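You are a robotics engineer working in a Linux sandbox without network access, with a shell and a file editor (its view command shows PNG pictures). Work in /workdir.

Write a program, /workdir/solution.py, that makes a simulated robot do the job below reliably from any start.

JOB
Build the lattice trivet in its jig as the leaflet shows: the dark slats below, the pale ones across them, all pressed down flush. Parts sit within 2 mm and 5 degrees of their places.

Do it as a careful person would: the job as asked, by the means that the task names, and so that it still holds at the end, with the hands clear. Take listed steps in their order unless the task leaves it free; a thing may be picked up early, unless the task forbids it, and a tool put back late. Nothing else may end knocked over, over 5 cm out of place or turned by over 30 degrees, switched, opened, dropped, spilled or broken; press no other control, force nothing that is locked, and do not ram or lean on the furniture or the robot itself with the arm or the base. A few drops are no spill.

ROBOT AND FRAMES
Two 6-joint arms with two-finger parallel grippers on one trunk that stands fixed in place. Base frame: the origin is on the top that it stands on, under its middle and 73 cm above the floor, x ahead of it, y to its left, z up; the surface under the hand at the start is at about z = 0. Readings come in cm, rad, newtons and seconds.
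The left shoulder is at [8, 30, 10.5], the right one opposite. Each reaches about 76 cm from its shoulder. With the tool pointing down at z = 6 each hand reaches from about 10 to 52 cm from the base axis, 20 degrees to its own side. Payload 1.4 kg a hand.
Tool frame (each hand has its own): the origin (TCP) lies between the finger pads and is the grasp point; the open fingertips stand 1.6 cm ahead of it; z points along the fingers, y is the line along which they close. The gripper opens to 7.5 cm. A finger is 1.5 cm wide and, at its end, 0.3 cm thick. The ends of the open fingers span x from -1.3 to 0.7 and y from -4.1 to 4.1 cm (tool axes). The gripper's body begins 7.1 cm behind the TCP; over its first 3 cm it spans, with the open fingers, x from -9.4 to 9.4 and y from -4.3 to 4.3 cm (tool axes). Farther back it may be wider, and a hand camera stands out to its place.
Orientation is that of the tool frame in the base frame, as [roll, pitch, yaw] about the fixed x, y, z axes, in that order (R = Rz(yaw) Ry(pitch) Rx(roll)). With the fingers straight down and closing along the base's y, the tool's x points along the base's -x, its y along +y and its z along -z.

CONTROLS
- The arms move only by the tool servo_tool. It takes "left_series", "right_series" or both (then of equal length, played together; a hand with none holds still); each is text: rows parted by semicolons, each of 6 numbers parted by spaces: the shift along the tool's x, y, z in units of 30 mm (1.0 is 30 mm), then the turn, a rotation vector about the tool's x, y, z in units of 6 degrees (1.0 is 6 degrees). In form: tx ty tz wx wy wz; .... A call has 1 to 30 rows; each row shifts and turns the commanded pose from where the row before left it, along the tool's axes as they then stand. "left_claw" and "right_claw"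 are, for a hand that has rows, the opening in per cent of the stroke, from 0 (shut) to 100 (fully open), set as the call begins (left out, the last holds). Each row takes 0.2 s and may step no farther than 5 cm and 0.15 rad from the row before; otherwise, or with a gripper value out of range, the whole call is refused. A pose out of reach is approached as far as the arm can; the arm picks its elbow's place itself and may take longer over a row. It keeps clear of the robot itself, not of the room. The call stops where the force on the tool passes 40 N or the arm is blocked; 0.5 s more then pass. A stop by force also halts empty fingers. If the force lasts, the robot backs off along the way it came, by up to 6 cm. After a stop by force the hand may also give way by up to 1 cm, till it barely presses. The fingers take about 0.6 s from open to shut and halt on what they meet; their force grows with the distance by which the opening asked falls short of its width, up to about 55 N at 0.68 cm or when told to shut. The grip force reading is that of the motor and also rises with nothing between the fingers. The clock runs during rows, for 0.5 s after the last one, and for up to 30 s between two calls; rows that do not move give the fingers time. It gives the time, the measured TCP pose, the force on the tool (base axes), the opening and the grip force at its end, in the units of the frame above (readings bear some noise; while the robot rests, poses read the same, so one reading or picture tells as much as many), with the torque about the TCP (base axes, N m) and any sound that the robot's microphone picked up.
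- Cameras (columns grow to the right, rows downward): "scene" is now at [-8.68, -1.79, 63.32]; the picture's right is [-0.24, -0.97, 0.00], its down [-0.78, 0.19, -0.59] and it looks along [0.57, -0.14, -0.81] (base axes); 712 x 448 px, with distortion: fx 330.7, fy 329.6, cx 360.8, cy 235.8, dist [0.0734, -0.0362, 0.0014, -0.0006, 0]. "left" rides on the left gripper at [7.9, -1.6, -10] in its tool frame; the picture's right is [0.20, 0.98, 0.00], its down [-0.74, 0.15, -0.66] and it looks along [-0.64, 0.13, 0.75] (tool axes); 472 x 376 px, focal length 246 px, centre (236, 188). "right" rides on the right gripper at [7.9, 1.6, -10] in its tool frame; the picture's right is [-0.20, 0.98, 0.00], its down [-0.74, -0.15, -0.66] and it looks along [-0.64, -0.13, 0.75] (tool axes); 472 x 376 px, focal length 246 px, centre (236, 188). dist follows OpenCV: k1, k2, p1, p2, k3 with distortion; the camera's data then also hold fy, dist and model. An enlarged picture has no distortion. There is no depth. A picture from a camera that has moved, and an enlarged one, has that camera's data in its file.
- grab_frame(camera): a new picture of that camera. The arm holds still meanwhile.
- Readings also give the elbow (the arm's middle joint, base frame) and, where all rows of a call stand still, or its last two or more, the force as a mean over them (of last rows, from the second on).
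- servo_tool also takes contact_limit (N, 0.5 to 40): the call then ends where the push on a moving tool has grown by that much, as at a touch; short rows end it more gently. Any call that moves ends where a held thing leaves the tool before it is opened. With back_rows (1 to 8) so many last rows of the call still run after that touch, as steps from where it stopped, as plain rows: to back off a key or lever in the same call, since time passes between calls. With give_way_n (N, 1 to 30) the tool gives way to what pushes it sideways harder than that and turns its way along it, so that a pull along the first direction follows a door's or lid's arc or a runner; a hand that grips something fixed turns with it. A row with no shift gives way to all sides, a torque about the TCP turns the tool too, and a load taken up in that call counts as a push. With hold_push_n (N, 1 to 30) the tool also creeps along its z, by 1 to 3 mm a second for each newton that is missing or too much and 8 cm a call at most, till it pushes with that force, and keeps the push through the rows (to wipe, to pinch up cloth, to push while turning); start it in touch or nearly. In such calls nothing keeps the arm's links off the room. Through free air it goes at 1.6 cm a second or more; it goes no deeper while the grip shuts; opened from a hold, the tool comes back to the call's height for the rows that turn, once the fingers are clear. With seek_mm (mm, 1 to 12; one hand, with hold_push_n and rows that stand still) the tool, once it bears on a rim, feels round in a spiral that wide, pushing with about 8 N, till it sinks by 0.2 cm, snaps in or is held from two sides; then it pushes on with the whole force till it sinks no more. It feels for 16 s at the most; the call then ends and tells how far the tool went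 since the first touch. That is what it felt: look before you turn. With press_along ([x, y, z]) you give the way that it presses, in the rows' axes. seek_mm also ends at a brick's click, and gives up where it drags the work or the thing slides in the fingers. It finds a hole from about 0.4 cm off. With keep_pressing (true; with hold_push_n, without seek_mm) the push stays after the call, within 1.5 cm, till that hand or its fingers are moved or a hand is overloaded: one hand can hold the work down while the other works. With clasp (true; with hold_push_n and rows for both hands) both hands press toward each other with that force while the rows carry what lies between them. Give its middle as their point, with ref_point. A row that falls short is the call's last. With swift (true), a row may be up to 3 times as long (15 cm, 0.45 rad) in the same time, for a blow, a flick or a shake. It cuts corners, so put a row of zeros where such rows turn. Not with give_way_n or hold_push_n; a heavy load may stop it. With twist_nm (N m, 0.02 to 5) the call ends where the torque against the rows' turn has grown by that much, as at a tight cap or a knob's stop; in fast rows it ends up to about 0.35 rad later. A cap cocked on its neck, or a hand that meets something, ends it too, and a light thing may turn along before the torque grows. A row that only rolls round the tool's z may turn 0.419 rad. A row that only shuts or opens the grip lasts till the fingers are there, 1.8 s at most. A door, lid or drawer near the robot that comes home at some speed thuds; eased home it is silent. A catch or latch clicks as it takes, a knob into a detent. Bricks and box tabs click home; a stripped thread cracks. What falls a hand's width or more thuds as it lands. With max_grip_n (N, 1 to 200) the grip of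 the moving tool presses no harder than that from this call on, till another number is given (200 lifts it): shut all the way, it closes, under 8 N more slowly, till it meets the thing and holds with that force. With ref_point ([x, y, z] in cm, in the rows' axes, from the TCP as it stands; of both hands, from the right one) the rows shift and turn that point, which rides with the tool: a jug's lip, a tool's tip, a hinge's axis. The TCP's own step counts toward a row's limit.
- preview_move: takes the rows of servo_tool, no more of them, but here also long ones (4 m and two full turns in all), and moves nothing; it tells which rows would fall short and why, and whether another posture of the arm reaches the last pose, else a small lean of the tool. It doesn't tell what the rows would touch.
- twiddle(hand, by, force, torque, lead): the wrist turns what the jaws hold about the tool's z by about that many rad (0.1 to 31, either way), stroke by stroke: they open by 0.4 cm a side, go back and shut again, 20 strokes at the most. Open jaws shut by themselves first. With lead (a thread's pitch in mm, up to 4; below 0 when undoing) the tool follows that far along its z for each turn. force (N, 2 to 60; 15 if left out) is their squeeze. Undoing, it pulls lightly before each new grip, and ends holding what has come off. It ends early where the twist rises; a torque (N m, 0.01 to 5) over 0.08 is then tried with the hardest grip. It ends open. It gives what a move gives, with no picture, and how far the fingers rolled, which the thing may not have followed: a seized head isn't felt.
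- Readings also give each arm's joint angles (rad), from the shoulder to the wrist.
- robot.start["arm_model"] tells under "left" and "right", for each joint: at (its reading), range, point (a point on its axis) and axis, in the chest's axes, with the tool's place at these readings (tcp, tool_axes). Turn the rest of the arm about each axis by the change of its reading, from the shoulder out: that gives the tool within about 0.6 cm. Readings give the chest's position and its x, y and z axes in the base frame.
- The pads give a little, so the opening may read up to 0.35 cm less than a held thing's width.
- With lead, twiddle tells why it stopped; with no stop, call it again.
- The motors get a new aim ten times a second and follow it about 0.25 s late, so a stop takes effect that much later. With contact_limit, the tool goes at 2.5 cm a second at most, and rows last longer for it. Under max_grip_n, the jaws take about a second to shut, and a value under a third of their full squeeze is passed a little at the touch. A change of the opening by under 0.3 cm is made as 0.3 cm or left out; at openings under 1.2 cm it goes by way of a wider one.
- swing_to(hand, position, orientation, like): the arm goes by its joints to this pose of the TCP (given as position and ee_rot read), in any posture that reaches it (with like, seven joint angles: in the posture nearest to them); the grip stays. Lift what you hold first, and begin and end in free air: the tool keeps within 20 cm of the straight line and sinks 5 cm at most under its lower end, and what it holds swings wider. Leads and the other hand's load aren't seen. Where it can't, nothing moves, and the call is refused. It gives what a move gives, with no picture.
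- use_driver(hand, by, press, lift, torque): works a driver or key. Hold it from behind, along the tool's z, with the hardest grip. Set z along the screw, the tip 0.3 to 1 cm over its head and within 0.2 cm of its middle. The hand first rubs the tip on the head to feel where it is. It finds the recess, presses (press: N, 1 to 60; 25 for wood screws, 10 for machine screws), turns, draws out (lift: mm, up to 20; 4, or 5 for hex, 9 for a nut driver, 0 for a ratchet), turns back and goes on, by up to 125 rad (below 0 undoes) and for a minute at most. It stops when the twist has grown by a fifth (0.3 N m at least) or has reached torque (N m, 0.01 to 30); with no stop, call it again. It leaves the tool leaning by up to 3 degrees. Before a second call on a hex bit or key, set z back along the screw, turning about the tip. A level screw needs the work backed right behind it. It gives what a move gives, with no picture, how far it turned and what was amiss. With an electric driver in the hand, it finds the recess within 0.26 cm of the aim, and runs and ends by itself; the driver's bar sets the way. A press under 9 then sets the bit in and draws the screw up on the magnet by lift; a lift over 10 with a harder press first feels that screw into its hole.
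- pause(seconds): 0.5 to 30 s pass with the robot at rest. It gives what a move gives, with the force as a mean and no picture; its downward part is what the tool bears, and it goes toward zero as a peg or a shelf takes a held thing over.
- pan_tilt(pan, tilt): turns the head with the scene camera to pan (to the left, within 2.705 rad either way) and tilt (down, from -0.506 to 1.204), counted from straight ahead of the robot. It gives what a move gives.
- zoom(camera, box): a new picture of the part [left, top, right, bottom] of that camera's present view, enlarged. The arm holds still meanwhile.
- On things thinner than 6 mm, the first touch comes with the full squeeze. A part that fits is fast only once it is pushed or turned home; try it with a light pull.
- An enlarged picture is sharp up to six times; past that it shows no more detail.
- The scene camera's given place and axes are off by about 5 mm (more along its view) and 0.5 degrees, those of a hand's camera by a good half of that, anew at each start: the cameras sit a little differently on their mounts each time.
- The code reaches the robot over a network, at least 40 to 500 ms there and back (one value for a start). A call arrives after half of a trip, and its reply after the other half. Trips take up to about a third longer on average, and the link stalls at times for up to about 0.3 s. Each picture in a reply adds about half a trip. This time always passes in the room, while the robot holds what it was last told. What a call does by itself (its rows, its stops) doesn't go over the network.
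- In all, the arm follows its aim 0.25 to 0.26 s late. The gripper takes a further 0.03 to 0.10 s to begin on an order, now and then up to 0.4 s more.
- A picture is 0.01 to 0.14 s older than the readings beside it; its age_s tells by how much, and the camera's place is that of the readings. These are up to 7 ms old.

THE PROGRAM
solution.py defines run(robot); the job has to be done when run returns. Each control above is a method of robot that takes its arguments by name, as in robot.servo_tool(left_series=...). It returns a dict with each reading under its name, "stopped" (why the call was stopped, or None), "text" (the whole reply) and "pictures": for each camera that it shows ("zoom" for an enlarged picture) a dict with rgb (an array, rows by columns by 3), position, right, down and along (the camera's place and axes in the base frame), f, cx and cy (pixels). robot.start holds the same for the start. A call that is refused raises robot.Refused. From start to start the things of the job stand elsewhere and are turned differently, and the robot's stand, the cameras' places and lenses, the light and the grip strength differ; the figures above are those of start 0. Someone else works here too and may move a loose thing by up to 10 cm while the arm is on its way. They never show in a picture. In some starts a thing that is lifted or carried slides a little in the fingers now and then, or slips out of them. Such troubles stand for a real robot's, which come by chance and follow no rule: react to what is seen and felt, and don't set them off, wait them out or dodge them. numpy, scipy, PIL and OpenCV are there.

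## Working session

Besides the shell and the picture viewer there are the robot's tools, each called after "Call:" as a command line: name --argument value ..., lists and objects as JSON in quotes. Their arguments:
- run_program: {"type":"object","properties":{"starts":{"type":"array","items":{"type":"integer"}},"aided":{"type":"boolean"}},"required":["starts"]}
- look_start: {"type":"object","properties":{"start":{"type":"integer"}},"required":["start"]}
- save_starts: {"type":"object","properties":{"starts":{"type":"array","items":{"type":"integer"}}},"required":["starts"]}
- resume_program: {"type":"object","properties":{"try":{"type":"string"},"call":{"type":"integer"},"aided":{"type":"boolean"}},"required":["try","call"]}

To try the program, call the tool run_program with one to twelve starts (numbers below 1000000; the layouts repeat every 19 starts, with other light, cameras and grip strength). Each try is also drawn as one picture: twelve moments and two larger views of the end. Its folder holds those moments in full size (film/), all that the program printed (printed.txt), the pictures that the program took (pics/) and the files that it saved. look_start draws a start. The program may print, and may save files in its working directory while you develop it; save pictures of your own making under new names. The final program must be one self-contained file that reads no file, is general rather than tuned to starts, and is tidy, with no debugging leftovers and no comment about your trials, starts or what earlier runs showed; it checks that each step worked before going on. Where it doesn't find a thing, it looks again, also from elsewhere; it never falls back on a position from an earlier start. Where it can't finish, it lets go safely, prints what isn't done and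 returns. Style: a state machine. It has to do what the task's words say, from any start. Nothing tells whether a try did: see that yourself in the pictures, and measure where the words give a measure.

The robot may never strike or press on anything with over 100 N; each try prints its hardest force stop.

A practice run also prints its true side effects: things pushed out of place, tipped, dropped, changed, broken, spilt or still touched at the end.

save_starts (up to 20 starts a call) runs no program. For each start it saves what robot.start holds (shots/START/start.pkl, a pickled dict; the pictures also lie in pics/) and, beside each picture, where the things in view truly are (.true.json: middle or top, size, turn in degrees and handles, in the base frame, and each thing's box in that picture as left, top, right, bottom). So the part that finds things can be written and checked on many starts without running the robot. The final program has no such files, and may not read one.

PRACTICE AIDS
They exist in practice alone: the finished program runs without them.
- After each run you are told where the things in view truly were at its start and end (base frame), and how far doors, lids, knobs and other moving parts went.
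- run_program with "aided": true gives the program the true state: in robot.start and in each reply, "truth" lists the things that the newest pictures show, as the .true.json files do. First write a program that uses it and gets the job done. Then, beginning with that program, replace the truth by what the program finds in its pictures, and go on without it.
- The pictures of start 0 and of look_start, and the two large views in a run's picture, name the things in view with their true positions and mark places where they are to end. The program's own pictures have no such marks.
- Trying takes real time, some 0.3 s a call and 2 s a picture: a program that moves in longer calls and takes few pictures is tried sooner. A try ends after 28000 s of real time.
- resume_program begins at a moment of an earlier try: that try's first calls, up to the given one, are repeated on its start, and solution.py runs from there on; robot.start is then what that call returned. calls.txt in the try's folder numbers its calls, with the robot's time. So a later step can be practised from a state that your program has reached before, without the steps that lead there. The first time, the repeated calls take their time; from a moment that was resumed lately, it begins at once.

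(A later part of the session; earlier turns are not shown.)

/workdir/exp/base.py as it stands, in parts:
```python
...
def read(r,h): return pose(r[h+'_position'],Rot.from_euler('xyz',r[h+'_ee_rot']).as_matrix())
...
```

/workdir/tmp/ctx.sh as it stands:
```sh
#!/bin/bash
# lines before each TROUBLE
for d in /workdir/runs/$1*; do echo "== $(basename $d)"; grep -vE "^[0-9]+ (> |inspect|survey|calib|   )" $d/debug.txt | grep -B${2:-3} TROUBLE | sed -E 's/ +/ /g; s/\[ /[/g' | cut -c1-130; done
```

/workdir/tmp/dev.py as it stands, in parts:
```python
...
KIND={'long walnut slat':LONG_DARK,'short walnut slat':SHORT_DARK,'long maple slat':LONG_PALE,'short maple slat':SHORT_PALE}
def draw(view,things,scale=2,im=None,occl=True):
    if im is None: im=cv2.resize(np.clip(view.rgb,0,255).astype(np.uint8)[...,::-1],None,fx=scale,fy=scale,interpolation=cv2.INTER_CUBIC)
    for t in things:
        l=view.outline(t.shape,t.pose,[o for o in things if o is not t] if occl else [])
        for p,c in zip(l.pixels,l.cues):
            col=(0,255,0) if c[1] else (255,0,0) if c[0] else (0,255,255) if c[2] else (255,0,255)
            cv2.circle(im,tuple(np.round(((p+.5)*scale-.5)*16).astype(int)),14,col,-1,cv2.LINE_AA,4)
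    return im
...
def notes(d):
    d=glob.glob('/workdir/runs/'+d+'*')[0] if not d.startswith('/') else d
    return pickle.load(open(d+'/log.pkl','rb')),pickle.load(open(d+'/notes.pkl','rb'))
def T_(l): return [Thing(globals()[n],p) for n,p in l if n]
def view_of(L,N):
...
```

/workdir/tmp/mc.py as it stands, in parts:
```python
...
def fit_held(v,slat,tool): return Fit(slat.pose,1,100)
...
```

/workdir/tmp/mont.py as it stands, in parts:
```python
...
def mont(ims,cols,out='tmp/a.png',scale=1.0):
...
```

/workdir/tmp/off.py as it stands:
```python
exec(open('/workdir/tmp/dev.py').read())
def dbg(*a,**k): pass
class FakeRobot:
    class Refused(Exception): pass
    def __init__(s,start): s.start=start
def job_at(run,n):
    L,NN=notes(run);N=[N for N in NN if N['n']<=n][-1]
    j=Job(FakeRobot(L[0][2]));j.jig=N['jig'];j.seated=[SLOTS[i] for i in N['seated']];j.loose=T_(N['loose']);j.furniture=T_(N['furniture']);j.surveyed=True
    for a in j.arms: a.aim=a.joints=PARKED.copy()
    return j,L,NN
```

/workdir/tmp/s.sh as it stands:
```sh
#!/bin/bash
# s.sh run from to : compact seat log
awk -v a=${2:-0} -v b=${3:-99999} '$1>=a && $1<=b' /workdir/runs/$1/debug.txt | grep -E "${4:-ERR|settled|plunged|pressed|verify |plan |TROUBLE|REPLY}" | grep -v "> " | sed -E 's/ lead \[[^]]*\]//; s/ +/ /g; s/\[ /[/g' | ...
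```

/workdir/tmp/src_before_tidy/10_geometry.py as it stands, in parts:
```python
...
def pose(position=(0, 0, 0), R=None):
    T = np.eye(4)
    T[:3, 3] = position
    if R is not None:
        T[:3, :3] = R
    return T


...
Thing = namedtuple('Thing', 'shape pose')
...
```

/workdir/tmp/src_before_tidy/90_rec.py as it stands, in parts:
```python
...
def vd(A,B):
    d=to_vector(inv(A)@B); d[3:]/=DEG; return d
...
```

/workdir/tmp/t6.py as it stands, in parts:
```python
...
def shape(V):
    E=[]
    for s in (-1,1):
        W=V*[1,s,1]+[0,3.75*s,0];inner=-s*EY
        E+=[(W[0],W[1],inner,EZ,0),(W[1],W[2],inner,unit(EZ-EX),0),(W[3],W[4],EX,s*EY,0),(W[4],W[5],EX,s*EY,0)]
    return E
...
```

Call:
run_program --starts '[77,91,63,65,66,67,68,70]' --aided true

```text
start 77: the program ran to its end; ended at 641 s after 376 calls; force stops 0; side effects: none; picture: runs/023_start77/film.png
truly, at the start (base frame, cm): trivet jig middle [35.0, 2.0, 2.0], turned -90.0 degrees; long walnut slat middle [44.1, 34.5, 2.0], turned -85.0 degrees; long walnut slat middle [26.9, 17.0, 0.6], turned 1.0 degrees; short walnut slat middle [31.3, 29.7, 2.0], turned -11.0 degrees; short walnut slat middle [26.9, 41.4, 2.0], turned 131.0 degrees; long maple slat middle [39.1, -15.7, 2.0], turned -164.0 degrees; long maple slat middle [33.0, -26.6, 2.0], turned -2.0 degrees; long maple slat middle [31.9, -31.3, 2.0], turned -3.0 degrees; short maple slat middle [31.6, -21.7, 2.0], turned -4.0 degrees; short maple slat middle [30.4, -40.2, 0.6], turned 176.0 degrees; dark slat board middle [33.2, 33.2, 0.5], turned -80.0 degrees; pale slat board middle [33.0, -26.6, 0.5], turned -93.0 degrees; orange featherboard middle [33.4, 61.0, 0.7], turned 1.0 degrees;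 trivet leaflet middle [62.5, 2.0, 13.3], turned -90.0 degrees; new featherboard middle [33.4, 70.5, 0.7], turned -4.0 degrees
truly, at the end (base frame, cm): trivet jig middle [35.0, 2.0, 2.0], turned -90.0 degrees; long walnut slat middle [33.0, 2.0, 4.5], turned 90.0 degrees; long walnut slat middle [37.0, 2.0, 4.5], turned -90.0 degrees; short walnut slat middle [29.0, 2.0, 4.5], turned -90.0 degrees; short walnut slat middle [41.0, 2.0, 4.5], turned 90.0 degrees; long maple slat middle [34.9, 6.0, 4.5], turned -180.0 degrees; long maple slat middle [34.9, -2.0, 4.5], turned 0.0 degrees; long maple slat middle [34.9, 2.0, 4.5], turned 0.0 degrees; short maple slat middle [34.9, -6.0, 4.5], turned 0.0 degrees; short maple slat middle [34.9, 10.0, 4.5], turned 0.0 degrees; orange featherboard middle [33.4, 61.0, 0.7], turned 1.0 degrees; new featherboard middle [33.4, 70.5, 0.7], turned -4.0 degrees; dark slat board middle [33.2, 33.2, 0.5], turned -80.0 degrees
The trivet is built.

start 91: the program ran to its end; ended at 669 s after 359 calls; force stops 0; side effects: none; picture: runs/023_start91/film.png
truly, at the start (base frame, cm): trivet jig middle [37.6, 10.8, 2.0], turned -5.0 degrees; long walnut slat middle [36.4, 50.8, 1.9], turned 146.0 degrees; long walnut slat middle [30.7, 26.4, 2.0], turned 9.0 degrees; short walnut slat middle [28.8, 36.6, 2.0], turned 176.0 degrees; short walnut slat middle [43.7, 34.0, 2.0], turned -8.0 degrees; long maple slat middle [39.0, -9.9, 1.8], turned -150.0 degrees; long maple slat middle [34.5, -23.5, 2.0], turned 1.0 degrees; long maple slat middle [33.7, -28.3, 2.0], turned 0.0 degrees; short maple slat middle [32.9, -18.7, 2.0], turned -1.0 degrees; short maple slat middle [38.1, -36.6, 1.9], turned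 82.0 degrees; dark slat board middle [35.1, 37.5, 0.5], turned -88.0 degrees; pale slat board middle [34.5, -23.5, 0.5], turned -90.0 degrees; trivet leaflet middle [62.7, 8.1, 13.3], turned -90.0 degrees; orange featherboard middle [33.4, 66.0, 0.7], turned 1.0 degrees
truly, at the end (base frame, cm): trivet jig middle [37.6, 10.8, 2.0], turned -5.0 degrees; long walnut slat middle [37.4, 8.8, 4.5], turned 175.0 degrees; long walnut slat middle [37.7, 12.8, 4.5], turned -5.0 degrees; short walnut slat middle [38.1, 16.8, 4.5], turned 175.0 degrees; short walnut slat middle [37.0, 4.8, 4.5], turned -5.0 degrees; long maple slat middle [37.6, 10.8, 4.5], turned 85.0 degrees; long maple slat middle [41.5, 10.5, 4.5], turned 85.0 degrees; long maple slat middle [33.6, 11.1, 4.5], turned 85.0 degrees; short maple slat middle [29.6, 11.5, 4.5], turned 85.0 degrees; short maple slat middle [45.5, 10.2, 4.5], turned -96.0 degrees; orange featherboard middle [33.4, 66.0, 0.7], turned 1.0 degrees; new featherboard middle [33.4, 75.5, 0.7], turned -4.0 degrees; dark slat board middle [35.1, 37.5, 0.5], turned -88.0 degrees
Setback: the short dark slat is not where it was.
The trivet is built.

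start 63: the program ran to its end; ended at 500 s after 330 calls; force stops 0; side effects: none; picture: runs/023_start63/film.png
truly, at the start (base frame, cm): trivet jig middle [21.8, -4.9, 2.0], turned -20.0 degrees; long walnut slat middle [27.5, 30.5, 2.0], turned -2.0 degrees; long walnut slat middle [23.5, 16.2, 2.0], turned 174.0 degrees; short walnut slat middle [29.5, 24.5, 2.0], turned 2.0 degrees; short walnut slat middle [32.2, 39.7, 2.0], turned 71.0 degrees; long maple slat middle [30.5, -24.1, 2.0], turned 3.0 degrees; long maple slat middle [37.3, -32.1, 2.0], turned 6.0 degrees; long maple slat middle [22.7, -37.5, 2.0], turned -177.0 degrees; short maple slat middle [28.7, -47.1, 1.9], turned 109.0 degrees; short maple slat middle [36.4, -45.7, 2.0], turned 145.0 degrees; dark slat board middle [29.5, 27.5, 0.5], turned -90.0 degrees; pale slat board middle [29.9, -33.7, 0.5], turned -89.0 degrees; orange featherboard middle [28.4, 56.0, 0.7], turned 1.0 degrees; trivet leaflet middle [57.4, -3.5, 13.3], turned -91.0 degrees; new featherboard middle [28.4, 65.5, 0.7], turned -4.0 degrees
truly, at the end (base frame, cm): trivet jig middle [21.8, -4.9, 2.0], turned -20.0 degrees; long walnut slat middle [22.4, -3.0, 4.5], turned -20.0 degrees; long walnut slat middle [21.1, -6.8, 4.5], turned 160.0 degrees; short walnut slat middle [23.8, 0.7, 4.5], turned -20.0 degrees; short walnut slat middle [19.8, -10.6, 4.5], turned -20.0 degrees; long maple slat middle [21.8, -4.9, 4.5], turned 71.0 degrees; long maple slat middle [18.0, -3.6, 4.5], turned 71.0 degrees; long maple slat middle [25.6, -6.3, 4.5], turned -110.0 degrees; short maple slat middle [14.3, -2.3, 4.5], turned -109.0 degrees; short maple slat middle [29.3, -7.6, 4.5], turned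 -109.0 degrees; orange featherboard middle [28.4, 56.0, 0.7], turned 1.0 degrees; new featherboard middle [28.4, 65.5, 0.7], turned -4.0 degrees; pale slat board middle [29.9, -33.7, 0.5], turned -89.0 degrees
The trivet is built.

start 65: the program ran to its end; ended at 689 s after 406 calls; force stops 0; side effects: none; picture: runs/023_start65/film.png
truly, at the start (base frame, cm): trivet jig middle [40.0, 2.0, 2.0], turned -90.0 degrees; long walnut slat middle [41.3, 33.6, 2.0], turned -176.0 degrees; long walnut slat middle [46.3, 17.8, 0.6], turned -172.0 degrees; short walnut slat middle [38.8, 28.7, 2.0], turned 9.0 degrees; short walnut slat middle [34.4, 42.2, 2.0], turned -133.0 degrees; long maple slat middle [47.3, -22.2, 2.0], turned -88.0 degrees; long maple slat middle [33.8, -28.1, 2.0], turned -170.0 degrees; long maple slat middle [38.2, -33.3, 2.0], turned -1.0 degrees; short maple slat middle [33.9, -20.5, 2.0], turned 15.0 degrees; short maple slat middle [43.4, -44.1, 0.6], turned 0.0 degrees; dark slat board middle [38.4, 31.7, 0.5], turned -83.0 degrees; pale slat board middle [39.1, -28.6, 0.5], turned -91.0 degrees; orange featherboard middle [38.4, 61.0, 0.7], turned 1.0 degrees; trivet leaflet middle [67.9, 2.9, 13.3], turned -89.0 degrees; new featherboard middle [38.4, 70.5, 0.7], turned -4.0 degrees
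truly, at the end (base frame, cm): trivet jig middle [40.0, 2.0, 2.0], turned -90.0 degrees; long walnut slat middle [38.0, 2.0, 4.5], turned 90.0 degrees; long walnut slat middle [42.0, 2.0, 4.5], turned -90.0 degrees; short walnut slat middle [46.0, 2.0, 4.5], turned -90.0 degrees; short walnut slat middle [34.0, 2.0, 4.5], turned 90.0 degrees; long maple slat middle [40.0, 6.0, 4.5], turned -180.0 degrees; long maple slat middle [40.0, 2.1, 4.5], turned 180.0 degrees; long maple slat middle [40.0, -1.9, 4.5], turned 0.0 degrees; short maple slat middle [40.0, -5.9, 4.5], turned 0.0 degrees; short maple slat middle [40.0, 10.1, 4.5], turned 180.0 degrees; orange featherboard middle [38.4, 61.0, 0.7], turned 1.0 degrees; new featherboard middle [38.4, 70.5, 0.7], turned -4.0 degrees
Setback: the short pale slat is not where it was.
The trivet is built.

start 66: the program ran to its end; ended at 573 s after 341 calls; force stops 0; side effects: none; picture: runs/023_start66/film.png
truly, at the start (base frame, cm): trivet jig middle [34.2, 5.6, 2.0], turned -80.0 degrees; long walnut slat middle [31.5, 40.8, 2.0], turned -178.0 degrees; long walnut slat middle [32.9, 26.8, 2.0], turned 3.0 degrees; short walnut slat middle [33.6, 32.6, 2.0], turned 5.0 degrees; short walnut slat middle [27.0, 36.5, 2.0], turned -1.0 degrees; long maple slat middle [35.3, -13.9, 2.0], turned 2.0 degrees; long maple slat middle [34.5, -23.5, 2.0], turned 1.0 degrees; long maple slat middle [32.2, -28.7, 2.0], turned -4.0 degrees; short maple slat middle [37.3, -18.0, 2.0], turned 16.0 degrees; short maple slat middle [40.2, -38.8, 1.1], turned 166.0 degrees; dark slat board middle [33.5, 35.6, 0.5], turned -87.0 degrees; pale slat board middle [34.5, -23.5, 0.5], turned -90.0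 degrees; trivet leaflet middle [62.5, 7.0, 13.3], turned -90.0 degrees; orange featherboard middle [33.4, 66.0, 0.7], turned 1.0 degrees
truly, at the end (base frame, cm): trivet jig middle [34.2, 5.6, 2.0], turned -80.0 degrees; long walnut slat middle [32.2, 5.3, 4.5], turned 100.0 degrees; long walnut slat middle [36.1, 6.0, 4.5], turned -80.0 degrees; short walnut slat middle [40.1, 6.6, 4.5], turned -80.0 degrees; short walnut slat middle [28.3, 4.5, 4.5], turned -80.0 degrees; long maple slat middle [33.5, 9.5, 4.5], turned 10.0 degrees; long maple slat middle [34.8, 1.7, 4.5], turned 10.0 degrees; long maple slat middle [34.2, 5.6, 4.5], turned 10.0 degrees; short maple slat middle [35.5, -2.3, 4.5], turned 10.0 degrees; short maple slat middle [32.8, 13.5, 4.5], turned 10.0 degrees; orange featherboard middle [33.4, 66.0, 0.7], turned 1.0 degrees; new featherboard middle [33.4, 75.5, 0.7], turned -4.0 degrees; dark slat board middle [33.5, 35.6, 0.5], turned -87.0 degrees
Setback: the left arm was stopped (stopped in row 6 (left hand): the held thing left the tool; the commanded pose is now the measured one).
The trivet is built.

start 67: the program ran to its end; ended at 622 s after 322 calls; force stops 0; side effects: none; picture: runs/023_start67/film.png
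truly, at the start (base frame, cm): trivet jig middle [32.3, 1.9, 2.0], turned -113.0 degrees; long walnut slat middle [37.5, 35.5, 2.0], turned -2.0 degrees; long walnut slat middle [38.5, 23.8, 2.0], turned 0.0 degrees; short walnut slat middle [39.5, 29.5, 2.0], turned 2.0 degrees; short walnut slat middle [41.0, 44.5, 2.0], turned 177.0 degrees; long maple slat middle [40.3, -18.9, 2.0], turned 2.0 degrees; long maple slat middle [39.5, -28.5, 2.0], turned 1.0 degrees; long maple slat middle [35.0, -41.9, 1.9], turned -88.0 degrees; short maple slat middle [43.4, -23.6, 2.0], turned -14.0 degrees; short maple slat middle [42.3, -39.0, 2.0], turned 44.0 degrees; dark slat board middle [39.5, 32.5, 0.5], turned -90.0 degrees; pale slat board middle [39.5, -28.5, 0.5], turned -90.0 degrees; orange featherboard middle [38.4, 61.0, 0.7], turned 1.0 degrees; trivet leaflet middle [66.3, 3.6, 13.3], turned -90.0 degrees; new featherboard middle [38.4, 70.5, 0.7], turned -4.0 degrees
truly, at the end (base frame, cm): trivet jig middle [32.3, 1.9, 2.0], turned -113.0 degrees; long walnut slat middle [30.5, 2.7, 4.5], turned -113.0 degrees; long walnut slat middle [34.1, 1.1, 4.5], turned -113.0 degrees; short walnut slat middle [26.7, 4.2, 4.5], turned -113.0 degrees; short walnut slat middle [37.8, -0.4, 4.5], turned 67.0 degrees; long maple slat middle [33.8, 5.6, 4.5], turned -23.0 degrees; long maple slat middle [32.3, 1.9, 4.5], turned -23.0 degrees; long maple slat middle [30.7, -1.8, 4.5], turned -23.0 degrees; short maple slat middle [29.2, -5.5, 4.5], turned -23.0 degrees; short maple slat middle [35.4, 9.3, 4.5], turned 157.0 degrees; orange featherboard middle [38.4, 61.0, 0.7], turned 1.0 degrees; new featherboard middle [38.4, 70.5, 0.7], turned -4.0 degrees
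Setback: the short pale slat does not go into its slot.
The trivet is built.

start 68: the program ran to its end; ended at 481 s after 297 calls; force stops 0; side effects: none; picture: runs/023_start68/film.png
truly, at the start (base frame, cm): trivet jig middle [41.9, -3.7, 2.0], turned 100.0 degrees; long walnut slat middle [32.5, 26.6, 2.0], turned 0.0 degrees; long walnut slat middle [39.2, 17.7, 2.0], turned 2.0 degrees; short walnut slat middle [40.0, 23.4, 2.0], turned 4.0 degrees; short walnut slat middle [48.1, 34.5, 2.0], turned -6.0 degrees; long maple slat middle [37.9, -23.9, 2.0], turned 0.0 degrees; long maple slat middle [36.7, -33.4, 2.0], turned -1.0 degrees; long maple slat middle [35.7, -38.2, 2.0], turned -2.0 degrees; short maple slat middle [46.5, -27.8, 2.0], turned -178.0 degrees; short maple slat middle [40.0, -42.1, 2.0], turned -11.0 degrees; dark slat board middle [39.9, 26.4, 0.5], turned -88.0 degrees; pale slat board middle [36.7, -33.4, 0.5], turned -92.0 degrees; orange featherboard middle [38.4, 56.0, 0.7], turned 1.0 degrees; new featherboard middle [38.4, 65.5, 0.7], turned -4.0 degrees; trivet leaflet middle [67.2, -2.4, 13.3], turned -90.0 degrees
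truly, at the end (base frame, cm): trivet jig middle [41.9, -3.7, 2.0], turned 100.0 degrees; long walnut slat middle [39.9, -4.1, 4.5], turned -80.0 degrees; long walnut slat middle [43.9, -3.4, 4.5], turned -80.0 degrees; short walnut slat middle [36.0, -4.8, 4.5], turned -80.0 degrees; short walnut slat middle [47.8, -2.6, 4.5], turned -80.0 degrees; long maple slat middle [41.2, 0.2, 4.5], turned 11.0 degrees; long maple slat middle [41.9, -3.7, 4.5], turned 11.0 degrees; long maple slat middle [42.6, -7.7, 4.5], turned 11.0 degrees; short maple slat middle [40.5, 4.1, 4.5], turned -170.0 degrees; short maple slat middle [43.3, -11.6, 4.5], turned 10.0 degrees; orange featherboard middle [38.4, 56.0, 0.7], turned 1.0 degrees; new featherboard middle [38.4, 65.5, 0.7], turned -4.0 degrees
The trivet is built.

start 70: the program ran to its end; ended at 562 s after 335 calls; force stops 0; side effects: none; picture: runs/023_start70/film.png
truly, at the start (base frame, cm): trivet jig middle [35.3, 7.2, 2.0], turned -84.0 degrees; long walnut slat middle [36.2, 47.0, 2.0], turned -170.0 degrees; long walnut slat middle [37.6, 33.3, 2.0], turned 177.0 degrees; short walnut slat middle [36.3, 37.3, 2.0], turned 4.0 degrees; short walnut slat middle [39.4, 25.3, 0.6], turned -180.0 degrees; long maple slat middle [38.3, -14.4, 2.0], turned 2.0 degrees; long maple slat middle [38.1, -20.7, 2.0], turned -20.0 degrees; long maple slat middle [32.5, -31.0, 2.0], turned 1.0 degrees; short maple slat middle [48.1, -9.5, 0.6], turned -177.0 degrees; short maple slat middle [44.4, -34.6, 2.0], turned -8.0 degrees; pale slat board middle [37.6, -24.0, 0.5], turned -90.0 degrees; dark slat board middle [36.2, 40.3, 0.5], turned -88.0 degrees; trivet leaflet middle [67.0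, 5.6, 13.3], turned -87.0 degrees; orange featherboard middle [38.4, 66.0, 0.7], turned 1.0 degrees
truly, at the end (base frame, cm): trivet jig middle [35.3, 7.2, 2.0], turned -84.0 degrees; long walnut slat middle [37.3, 7.4, 4.5], turned 96.0 degrees; long walnut slat middle [33.3, 7.0, 4.5], turned 96.0 degrees; short walnut slat middle [29.3, 6.5, 4.5], turned -84.0 degrees; short walnut slat middle [41.2, 7.8, 4.5], turned -84.0 degrees; long maple slat middle [34.8, 11.2, 4.5], turned 6.0 degrees; long maple slat middle [35.7, 3.2, 4.5], turned 6.0 degrees; long maple slat middle [35.3, 7.2, 4.5], turned 6.0 degrees; short maple slat middle [34.4, 15.1, 4.5], turned 6.0 degrees; short maple slat middle [36.1, -0.8, 4.5], turned 6.0 degrees; orange featherboard middle [38.4, 66.0, 0.7], turned 1.0 degrees; new featherboard middle [38.4, 75.5, 0.7], turned -4.0 degrees; dark slat board middle [36.2, 40.3, 0.5], turned -88.0 degrees
The trivet is built.
```

```bash
cd /workdir; n=$(grep TROUBLE runs/023_start67/debug.txt | cut -d' ' -f1); bash tmp/s.sh 023_start67 $((n-32)) $((n+45)) "ERR|settled|plunged|pressed|verify |plan |TROUBLE|REPLY|held q|lay at|lying|grasp"; bash tmp/ctx.sh 023_start91 3 | cut -c1-200;  bash tmp/ctx.sh 023_start65 3 | cut -c1-200; python tmp/att.py 023 | tail -12; grep -c REPLY runs/02[23]*/debug.txt | tr '\n' ' '; grep -h REPLY runs/02[23]*/debug.txt | cut -c1-250
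```

```text
246 at grasp [0.09 0.02 0.07] [-0.08 0.04 -0.07 -0.19 -0.2 0.08]
249 held q 0.64/35 [0.16 -0.05 -0.02 0.01 0.02 -0.49]
251 held q 0.67/35 [0. -0. 0.01 -0.06 -0. -0.02]
251 ERR [-0.2 0.09 4.37 -0.21 -0.01 4.45] F [1.7 0.5 0.1]
253 held q 0.64/35 [0. -0. 0.01 -0.09 -0.01 0.06]
253 ERR [-0.01 0.06 2.55 -0.01 0.04 2.54] F [0.9 0. 0.9]
257 settled [0.04 -0.03 1.36 0.04 -0.05 1.34]
258 plunged [-0.01 0.04 0.96 -0.01 0.03 0.95] [0.6 0.1 1.4]
259 pressed [-0.03 0.22 0.44 -0.03 0.19 0.44] [-1.5 0.2 0. ]
260 pressed [-0.09 0.25 -0.05 -0.09 0.22 -0.04] [2.9 2.6 8.1]
261 held q 0.68/34 [0.03 0.01 0. -0.02 -0.01 0.1 ]
261 ERR [0.08 0.03 0.08 0.08 0.04 0.09] F [2.9 2.6 8.1]
266 verify 7 q 0.76 [0. -0. 0.03 0. 0.02 0.05]
266 plan right short pale slat att 0 cost 1.3 grip [-0.49 0. 1.54] [-0.09 0. -1. ] 2.7
268 lying q 0.71/73 [-0.4 0.1 -0.21 -0.22 1.22 0.17]
271 lying q 0.67/76 [-0.06 0.08 0.12 -0.48 0.01 0.1 ]
273 at grasp [-0.07 0.01 -0.19] [0.02 0.06 0.2 -0.12 0.18 -0.11]
276 held q 0.49/30 [0.02 0.01 -0. 0. -0. -0.13]
278 held q 0.67/24 [-0.24 0. 0.68 0.07 -11.66 0.02]
278 ERR [-0.26 -0.09 4.03 -0.45 -0.11 5.9 ] F [-0.4 -0.9 0.1]
278 TROUBLE the short pale slat does not go into its slot
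278 lay at [15. 0. 1.1] 80.0
280 held q 0.67/30 [0.1 -0.01 -0.6 0.01 11.27 0. ]
283 plan left short pale slat att 0 cost 1.5 grip [0.42 -0. 1.73] [-0.05 0. -1. ] 2.7
288 lying q 0.75/76 [-0.31 -0.19 0.13 -0.95 0.36 -0.5 ]
290 lying q 0.68/76 [0.04 0.01 0.02 0.08 0.06 0.02]
291 at grasp [0.01 0.04 0.01] [0.04 0.01 -0.01 0.05 0.02 0.12]
294 held q 0.58/34 [-0.01 -0. 0.01 0.02 0. 0.07]
296 held q 0.65/34 [-0.01 -0. 0. -0.01 0.01 0.09]
296 ERR [-0.23 0.2 4.34 -0.23 0.14 4.29] F [-1.7 1.6 -1.8]
298 held q 0.62/34 [0.01 0. 0.01 -0. -0. 0.02]
298 ERR [-0.09 -0.03 2.69 -0.09 -0.01 2.71] F [0.2 -0.6 1. ]
303 settled [0.04 0.02 1.4 0.04 0.02 1.36]
304 plunged [0.03 0.04 0.75 0.03 0.05 0.69] [1.9 -1.1 0.8]
305 pressed [-0.02 0.02 -0.17 -0.02 0.03 -0.11] [-0.1 -0.5 1.6]
306 pressed [-0.02 -0.06 -0.27 -0.02 -0.05 -0.19] [-2.9 1.1 8.3]
307 held q 0.61/34 [0.01 0. 0.01 0.01 -0. 0.04]
307 ERR [-0.03 -0.08 -0.12 -0.03 -0.05 -0.06] F [-2.9 1.1 8.3]
312 verify 8 q 0.76 [0.01 -0.05 0.03 0.01 -0.02 0.05]
== 023_start91
115 verify 2 q 0.69 [0. 0.02 -0.01 0. 0.01 0.01]
115 plan left short dark slat att 0 cost 1.4 grip [2.49 -0. 1.53] [-0.05 0. -1. ] 2.7
117 lying q 0.09/109 [-8.18 2.46 -0.03 -0.04 -0.17 7.1 ]
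117 TROUBLE the short dark slat is not where it was
== 023_start65
297 verify 6 q 0.78 [-0. 0.01 0. -0. -0.01 0.04]
297 plan right short pale slat att 0 cost 1.1 grip [-0.5 0. 1.57] [0.17 0. -0.98] 2.7
299 lying q 0.11/77 [9.65 0.42 0.01 -0.04 0.32 -15.89]
299 TROUBLE the short pale slat is not where it was
  46 l l d a0 g-2.5 z(+0.05) |+0.07 +0.01>-0.04 +0.01 z0.06 V0 0.67 +0.01 z0.05,0.09
  70 l l d a0 g+2.5 z(+0.09) |+0.04 +0.04>-0.08 -0.02 z0.01 V1 0.66 -0.00 z0.07,0.18
  92 l s d a0 g+2.5 z(-0.05) |+0.03 +0.05>+0.07 +0.04 z0.05 V2 0.69 +0.00 z-0.01,0.01
 115 l s d a0 g+2.5 z(-0.05) T:the short dark slat is not where it was
 129 l s d a0 g+2.5 z(-0.05) |-0.01 +0.04>-0.07 -0.01 z0.04 V3 0.66 +0.00 z0.02,0.10
 165 l l p a0 g-4.5 z(+0.17) lay_down
 191 l l p a0 g+4.5 z(-0.17) |+0.01 -0.04>+0.01 +0.01 z-0.07 V4 0.79 +0.00 z-0.13,-0.06
 215 r l p a0 g-4.5 z(+0.17) |-0.13 -0.05>-0.15 +0.01 z0.07 V6 0.76 -0.00 z0.01,0.01
 246 r l p a0 g-4.6 z(+0.41) |-0.09 -0.03>-0.27 -0.01 z0.00 V5 0.75 +0.00 z-0.04,-0.06
 275 r s p a0 g-0.5 z(+0.17) |-0.09 -0.06>-0.07 +0.04 z-0.01 V8 0.73 +0.00 z-0.02,-0.00
 304 r s p a0 g+0.5 z(-0.05) lay_down
 319 l s p a0 g-0.5 z(+0.05) |-0.06 +0.01>+0.02 +0.04 z-0.20 V7 0.76 -0.01 z-0.07,-0.08
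runs/022_start57/debug.txt:0 runs/022_start58/debug.txt:0 runs/022_start59/debug.txt:0 runs/022_start60/debug.txt:0 runs/022_start61/debug.txt:1 runs/022_start62/debug.txt:0 runs/022_start64/debug.txt:0 runs/022_start72/debug.txt:0 runs/023_start63/debug.txt:0 runs/023_start65/debug.txt:0 runs/023_start66/debug.txt:1 runs/023_start67/debug.txt:0 runs/023_start68/debug.txt:0 runs/023_start70/debug.txt:0 runs/023_start77/debug.txt:0 runs/023_start91/debug.txt:0 182 REPLY ['clock: 311.2', "right joints allow a turn about the tool's z of: [1.396, -2.793]", 'stopped in row 11 (right hand): the held thing left the tool; the commanded pose is now the measured one']
54 REPLY ['clock: 128.0', "left joints allow a turn about the tool's z of: [2.094, -2.094]", 'stopped in row 6 (left hand): the held thing left the tool; the commanded pose is now the measured one']
```

```bash
cd /workdir; python - <<'E'
exec(open('/workdir/tmp/off.py').read())
L,NN=notes('023_start67');ims=[]
for n in (276,278,280):
    N=[N for N in NN if N['n']==n and N['tag'].startswith('held')][0];v=view_of(L,N)
    ims.append(draw(v,T_(N['things']),3)[100:900,450:1050])
    print([(t['centre'],t['tilt']) for t in L[n][2]['truth'] if 'short maple' in t['name']])
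mont(ims,3)
E
grep -h "held q" runs/02[0-3]*/debug.txt | sed 's/[][]/ /g' | awk '{p=$9<0?-$9:$9; if(p>3) print}' | head -30; grep -h "held q" runs/02[0-3]*/debug.txt | wc -l
```

```text
[([29.2, -5.5, 4.5], 0), ([42.4, -39.1, 4.7], 0)]
[([29.2, -5.5, 4.5], 0), ([35.6, 9.3, 8.9], 2)]
[([29.2, -5.5, 4.5], 0), ([15.8, 0.2, 3.3], 11)]
140 held q 0.61/40  -0.02  0.   -0.61  0.02 -6.44 -0.07 
230 held q 0.67/34  -0.06  0.   -0.27  0.13  3.78 -0.11 
314 held q 0.74/35  -0.02  0.01 -0.35 -0.07  4.01 -0.07 
396 held q 0.65/39  -0.    0.01 -0.56  0.05 10.54 -0.11 
185 held q 0.56/57   0.27  0.01 -1.23 -0.02 -6.42  0.06 
182 held q 0.63/43  -0.18  0.   -0.83 -0.09 13.32  0.13 
316 held q 0.61/22    0.37  -0.     0.67   0.02 -16.99   0.03 
95 held q 0.53/11    4.29  -0.01   1.47  -0.   -15.39   0.16 
304 held q 0.66/41  -0.04  0.01 -0.44 -0.03 -4.68 -0.13 
278 held q 0.67/24   -0.24   0.     0.68   0.07 -11.66   0.02 
280 held q 0.67/30   0.1  -0.01 -0.6   0.01 11.27  0.   
295 held q 0.66/25   0.23 -0.    0.68  0.03 15.58 -0.04 
1466
```

View /workdir/tmp/a.png

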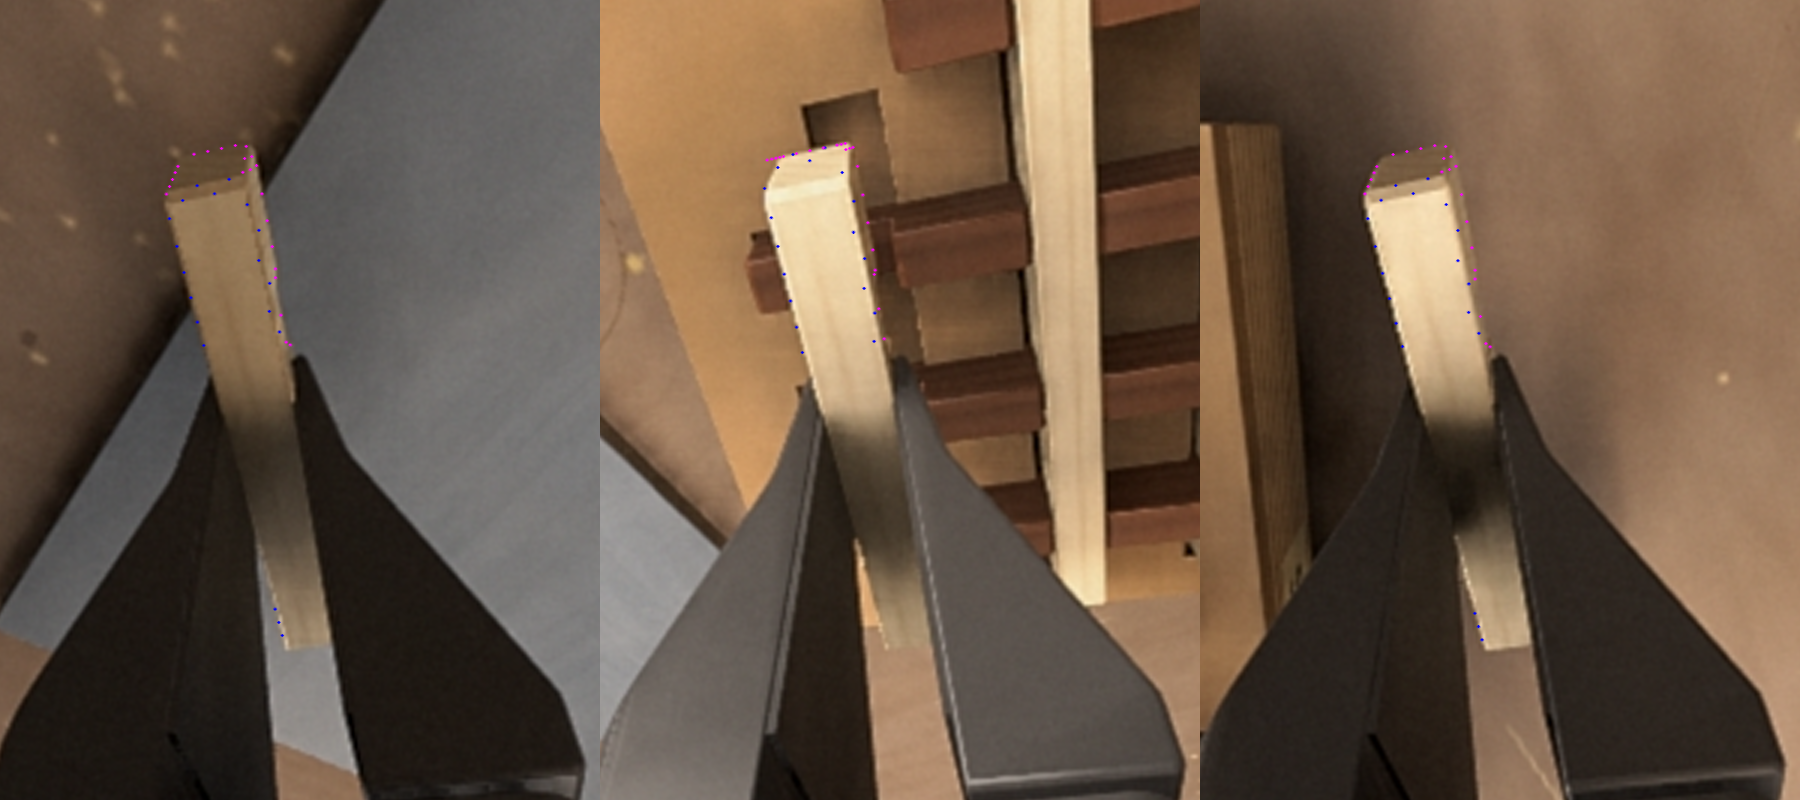

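```bash
cd /workdir; cat > tmp/hd.py <<'E'
exec(open('/workdir/tmp/off.py').read())
from multiprocessing import Pool
CAP=[]
sf=simplest_fit
def simplest_fit(*g): CAP[:]=g; return sf(*g)
def one(d):
    L,NN=notes(d);out=[];H=[N for N in NN if N['tag'].startswith('held')]
    def info(N):
        i=int(L[N['n']][1]['camera']=='right');t=T_(N['things'])[0];exp=N['tools'][i]@N['loads'][i];return i,t,exp,vd(exp,t.pose)
    for k,N in enumerate(H):
        i,t,exp,dv=info(N)
        if abs(dv[4])>1.5 or abs(dv[:3]).max()>.35:
            f=fit_held(view_of(L,N),Thing(t.shape,exp),N['tools'][i])
            tr=[x for x in L[N['n']][2]['truth'] if KIND.get(x['name']) is t.shape];tr=min(tr,key=lambda x:np.linalg.norm(x['centre']-t.pose[:3,3]),default=None)
            g=[max(c,key=lambda f:f.quality) for c in CAP if c]
            tilt=lambda T:np.degrees(np.arcsin(abs(T[2,0])))
            out.append('%s %d %s %s | %s | new %s | tilt exp %.0f fit %.0f true %s | next %s'%(d[-11:],N['n'],t.shape.name[:10],dv[[0,2,4]],' '.join('%.2f/%d'%x[1:] for x in g),vd(exp,f.pose)[[0,2,4]],tilt(exp),tilt(t.pose),tr and tr['tilt'],info(H[k+1])[3][[0,2,4]] if k+1<len(H) else ''))
    return out
if __name__=='__main__':
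    for r in sum(Pool(2).map(one,sorted(glob.glob('/workdir/runs/019*')+glob.glob('/workdir/runs/02[0-3]*'))),[]): print(r)
E
python tmp/hd.py | sed 's/  */ /g' | cut -c1-200
```

```text
/019_start0 337 short pale [0.06 0.19 1.67] | 0.46/31 0.46/31 0.56/31 | new [0.06 0.19 1.67] | tilt exp 7 fit 5 true 15 | next [-0.05 0.04 0.02]
/019_start2 341 short pale [0.4 0.1 0. ] | 0.68/13 0.68/13 0.13/77 | new [0.4 0.1 0. ] | tilt exp 0 fit 0 true 0 | next 
/019_start9 196 long pale [ 0.16 -1.3 -4.13] | 0.49/37 0.49/37 0.66/41 | new [ 0.16 -1.3 -4.13] | tilt exp 1 fit 5 true 4 | next [-0.01 0.02 -0. ]
/019_start9 323 short pale [-0.2 -0.85 -7.01] | 0.00/0 0.43/5 | new [-0.2 -0.85 -7.01] | tilt exp 85 fit 78 true 86 | next [ 0.21 0. -0. ]
020_start41 140 short dark [-0.02 -0.61 -6.44] | 0.52/41 0.52/41 0.61/40 | new [-0.02 -0.61 -6.44] | tilt exp 0 fit 6 true 9 | next [-0. -0.03 0.01]
020_start41 199 long pale [-0.02 -0.12 2.19] | 0.54/34 0.53/34 0.66/36 | new [-0.02 -0.12 2.19] | tilt exp 0 fit 2 true 3 | next [-0.01 0.01 -0. ]
020_start41 230 long pale [-0.06 -0.27 3.78] | 0.55/34 0.55/34 0.67/34 | new [-0.06 -0.27 3.78] | tilt exp 0 fit 4 true 3 | next [-0.04 0.04 -0.01]
020_start46 194 long pale [-0.06 -0.13 2.35] | 0.59/37 0.58/37 0.68/37 | new [-0.06 -0.13 2.35] | tilt exp 0 fit 3 true 3 | next [-0.01 0.02 0. ]
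020_start46 318 short pale [-0.08 0.03 -0.02] | 0.36/51 0.36/51 0.61/51 | new [-0.08 0.03 -0.02] | tilt exp 0 fit 11 true 89 | next [ 0.06 -0. -0.04]
021_start51 314 long pale [-0.02 -0.35 4.01] | 0.58/33 0.58/33 0.74/35 | new [-0.02 -0.35 4.01] | tilt exp 0 fit 4 true 3 | next [-0. 0.01 -0.02]
021_start51 396 short pale [-0. -0.56 10.54] | 0.38/41 0.40/40 0.65/39 | new [-0. -0.56 10.54] | tilt exp 0 fit 11 true 9 | next [-0.05 -0. -0. ]
021_start53 210 long pale [-0.12 0.27 1.65] | 0.44/31 0.44/31 0.60/31 | new [-0.12 0.27 1.65] | tilt exp 2 fit 3 true 5 | next [-0. 0.02 0.01]
021_start55 180 long pale [ 0.4 -0.19 -0.01] | 0.66/36 0.66/36 0.64/37 | new [ 0.4 -0.19 -0.01] | tilt exp 1 fit 1 true 1 | next [ 0.04 -0.04 0.01]
021_start56 250 long pale [-0.17 0.46 -0.49] | 0.58/35 0.59/34 0.68/32 | new [-0.17 0.46 -0.49] | tilt exp 1 fit 1 true 3 | next [-0.02 0.01 0. ]
021_start56 264 long pale [-0.42 0.01 0. ] | 0.61/37 0.61/37 0.58/30 | new [-0.42 0.01 0. ] | tilt exp 1 fit 1 true 1 | next [-0. 0.01 0. ]
021_start69 185 short dark [ 0.27 -1.23 -6.42] | 0.28/52 0.29/52 0.56/57 | new [ 0.27 -1.23 -6.42] | tilt exp 0 fit 6 true 14 | next [-0.01 -0.01 -0.01]
021_start69 233 long pale [ 0.09 0.04 -1.84] | 0.60/33 0.59/33 0.68/33 | new [ 0.09 0.04 -1.84] | tilt exp 0 fit 2 true 3 | next [-0.01 -0.01 -0. ]
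022_start57 182 short dark [-0.18 -0.83 13.32] | 0.38/39 0.38/39 0.63/43 | new [-0.18 -0.83 13.32] | tilt exp 1 fit 13 true 13 | next [ 0.02 -0.02 0. ]
022_start57 257 long pale [-0.08 0.04 1.7 ] | 0.49/32 0.50/32 0.61/32 | new [-0.08 0.04 1.7 ] | tilt exp 0 fit 2 true 3 | next [ 0. -0.01 0. ]
022_start59 269 long pale [-0.31 0.06 1.62] | 0.51/33 0.52/33 0.64/32 | new [-0.31 0.06 1.62] | tilt exp 0 fit 1 true 1 | next [-0.04 0.06 -0. ]
022_start59 316 short pale [ 0.37 0.67 -16.99] | 0.53/32 0.53/32 0.61/22 | new [ 0.37 0.67 -16.99] | tilt exp 7 fit 24 true 14 | next [ 0. 0.03 -0. ]
023_start63 245 long pale [-0.35 0.01 -0. ] | 0.69/44 0.72/44 0.70/43 | new [-0.35 0.01 -0. ] | tilt exp 1 fit 1 true 1 | next [0.28 0. 0.01]
023_start65 81 long dark [-4. -0.01 -0.07] | 0.50/62 0.54/56 0.52/61 | new [-4. -0.01 -0.07] | tilt exp 20 fit 20 true 68 | next [0. 0. 0.02]
023_start65 95 long dark [ 4.29 1.47 -15.39] | 0.11/37 0.12/36 0.53/11 | new [ 4.29 1.47 -15.39] | tilt exp 14 fit 29 true 21 | next [-0.04 0. -0. ]
023_start66 304 short pale [-0.04 -0.44 -4.68] | 0.53/39 0.53/40 0.66/41 | new [-0.04 -0.44 -4.68] | tilt exp 0 fit 5 true 5 | next [ 0.05 -0. -0. ]
023_start67 278 short pale [ -0.24 0.68 -11.66] | 0.55/30 0.55/30 0.67/24 | new [ -0.24 0.68 -11.66] | tilt exp 0 fit 12 true 2 | next [ 0.1 -0.6 11.27]
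023_start67 280 short pale [ 0.1 -0.6 11.27] | 0.58/26 0.58/26 0.67/30 | new [ 0.1 -0.6 11.27] | tilt exp 1 fit 11 true 11 | next [-0.01 0.01 0. ]
023_start70 295 short pale [ 0.23 0.68 15.58] | 0.56/30 0.56/30 0.66/25 | new [ 0.23 0.68 15.58] | tilt exp 22 fit 9 true 42 | next [-0.01 0.02 -0. ]
```

```bash
cd /workdir; ls; cat build.sh; wc -l src/*; grep -n "def fit_held" -A75 src/30_survey.py
```

```text
__pycache__
build.sh
exp
pics
runs
shots
solution.py
src
start0
tmp
#!/bin/bash
cd /workdir
if [ "$1" = final ]; then cat src/[0-8]*.py | grep -v '  #D$' > solution.py; else cat src/*.py $1 > solution.py; fi
python -m py_compile solution.py && wc -l solution.py
  198 src/10_geometry.py
  197 src/20_vision.py
  326 src/30_survey.py
  325 src/40_arm.py
  228 src/50_plan.py
  503 src/60_job.py
   23 src/90_rec.py
 1800 total
258:def fit_held(view, slat, tool):
259-    """Fits the slat in a hand: it may have slid and turned between the pads, but stays parallel to them."""
260-    kind, T = slat
261-    axes = abs(T[:3, :3].T @ tool[:3, :3])
262-    firm = np.r_[axes @ [0.5, 0.05, 0.05], axes @ [0.01, 0.004, 0.008]]
263-    free = np.r_[axes @ [0.5, 0.05, 0.6], axes @ [0.01, 0.08, 0.008]]
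264-    slid = view.search(kind, [T], grid(T[:3, 0], kind.length / 2, EZ, 0, 0.1))
265-    turned = [tool @ turn('y', a * DEG) @ inv(tool) @ T for a in range(-24, 25, 6)]
266-    turned = view.search(kind, turned, grid(tool[:3, 0], 4.5, tool[:3, 2], 1.2, 0.15))
267-
268-    def fits(guesses, spread):
269-        return [view.refine(kind, G @ pose(EX * step), spread) for G in guesses for step in (-0.25, 0, 0.25)]
270-
271-    return simplest_fit(fits([T], firm), fits(slid, firm), fits(turned, free))
272-
273-
274-def fit_slot(view, slot, jig, others):
275-    """Fits a slat by its upper edges: either it sits in its slot, or it is caught higher up."""
276-    shape, T = slot.kind.upper_part, jig @ slot.pose
277-    raised = view.search(shape, [T], grid(T[:3, 0], 0.4, EZ, 1, 0.1) + (0.7 + slot.catch) * EZ, others)
278-    return simplest_fit(*([view.refine(shape, G, [play, play, 0.4, 0.02, 0.02, 0.01], others, radii=(4, 3, 2, 1.5, 1))
279-                           for G in guesses] for guesses, play in (([T], 0.04), (raised, 0.1))))
280-
281-
282-def end_offsets(kind, T, place):
283-    """How far the ends of a slat at T lie from those of one at the place: along, across and above."""
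284-    ends = np.outer([-0.5, 0.5], EX * kind.length)
285-    return apply(inv(place) @ T, ends) - ends
286-
287-
288-def is_seated(fit, slot, jig):
289-    if fit.quality < GOOD_SLAT:
290-        return False
291-    offsets = end_offsets(slot.kind, fit.pose, jig @ slot.pose)
292-    return abs(offsets[:, :2]).max() < 0.3 and offsets[:, 2].mean() < 0.22 and offsets[:, 2].max() < 0.4
293-
294-
295-class Head:
296-    """The scene camera; its pose is corrected once, by the jig standing level on the table."""
297-
298-    PANS = (0.05, 0.45, -0.35)
299-
300-    def __init__(self, robot):
301-        self.robot, self.correction = robot, None
302-
303-    def look(self, pan):
304-        """A sharp view of the work area, put together from enlargements."""
305-        self.robot.pan_tilt(pan=pan, tilt=0.97)
306-        picture = self.robot.grab_frame(camera='scene')['pictures']['scene']
307-        whole, tiles = View(picture, camera_pose(picture)), []
308-        for xs, ys in itertools.product(((8, 36), (32, 62)), ((-62, -18), (-22, 24), (20, 66))):
309-            pixels = whole.project(list(itertools.product(xs, ys, (0, 5))))
310-            box = np.clip([pixels.min(0), pixels.max(0)], 0, whole.hidden.shape[::-1]).astype(int)
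311-            if np.ptp(box, axis=0).min() > 40:
312-                tiles.append(self.robot.zoom(camera='scene', box=box.ravel().tolist())['pictures']['zoom'])
313-        return stitch(tiles, camera_pose(tiles[0]) @ (pose() if self.correction is None else self.correction))
314-
315-    def level(self, view, seen, last):
316-        """Returns the jig's pose, given how it was seen and where it last stood, and corrects the view by it."""
317-        if last is None:
318-            true = levelled(seen, JIG_TOP)
319-            self.correction = inv(view.camera) @ true @ inv(seen) @ view.camera
320-        else:
321-            seen = seen if seen[:3, 0] @ last[:3, 0] > 0 else seen @ HALF_TURN
322-            true = levelled(pose(view.on_plane(view.project(seen[None, :3, 3]), JIG_TOP)[0], seen[:3, :3]), JIG_TOP)
323-            if np.linalg.norm(to_vector(inv(last) @ true) * [1, 1, 1, 30, 30, 30]) < 0.7:
324-                true = last
325-        view.camera = true @ inv(seen) @ view.camera
326-        return true
```

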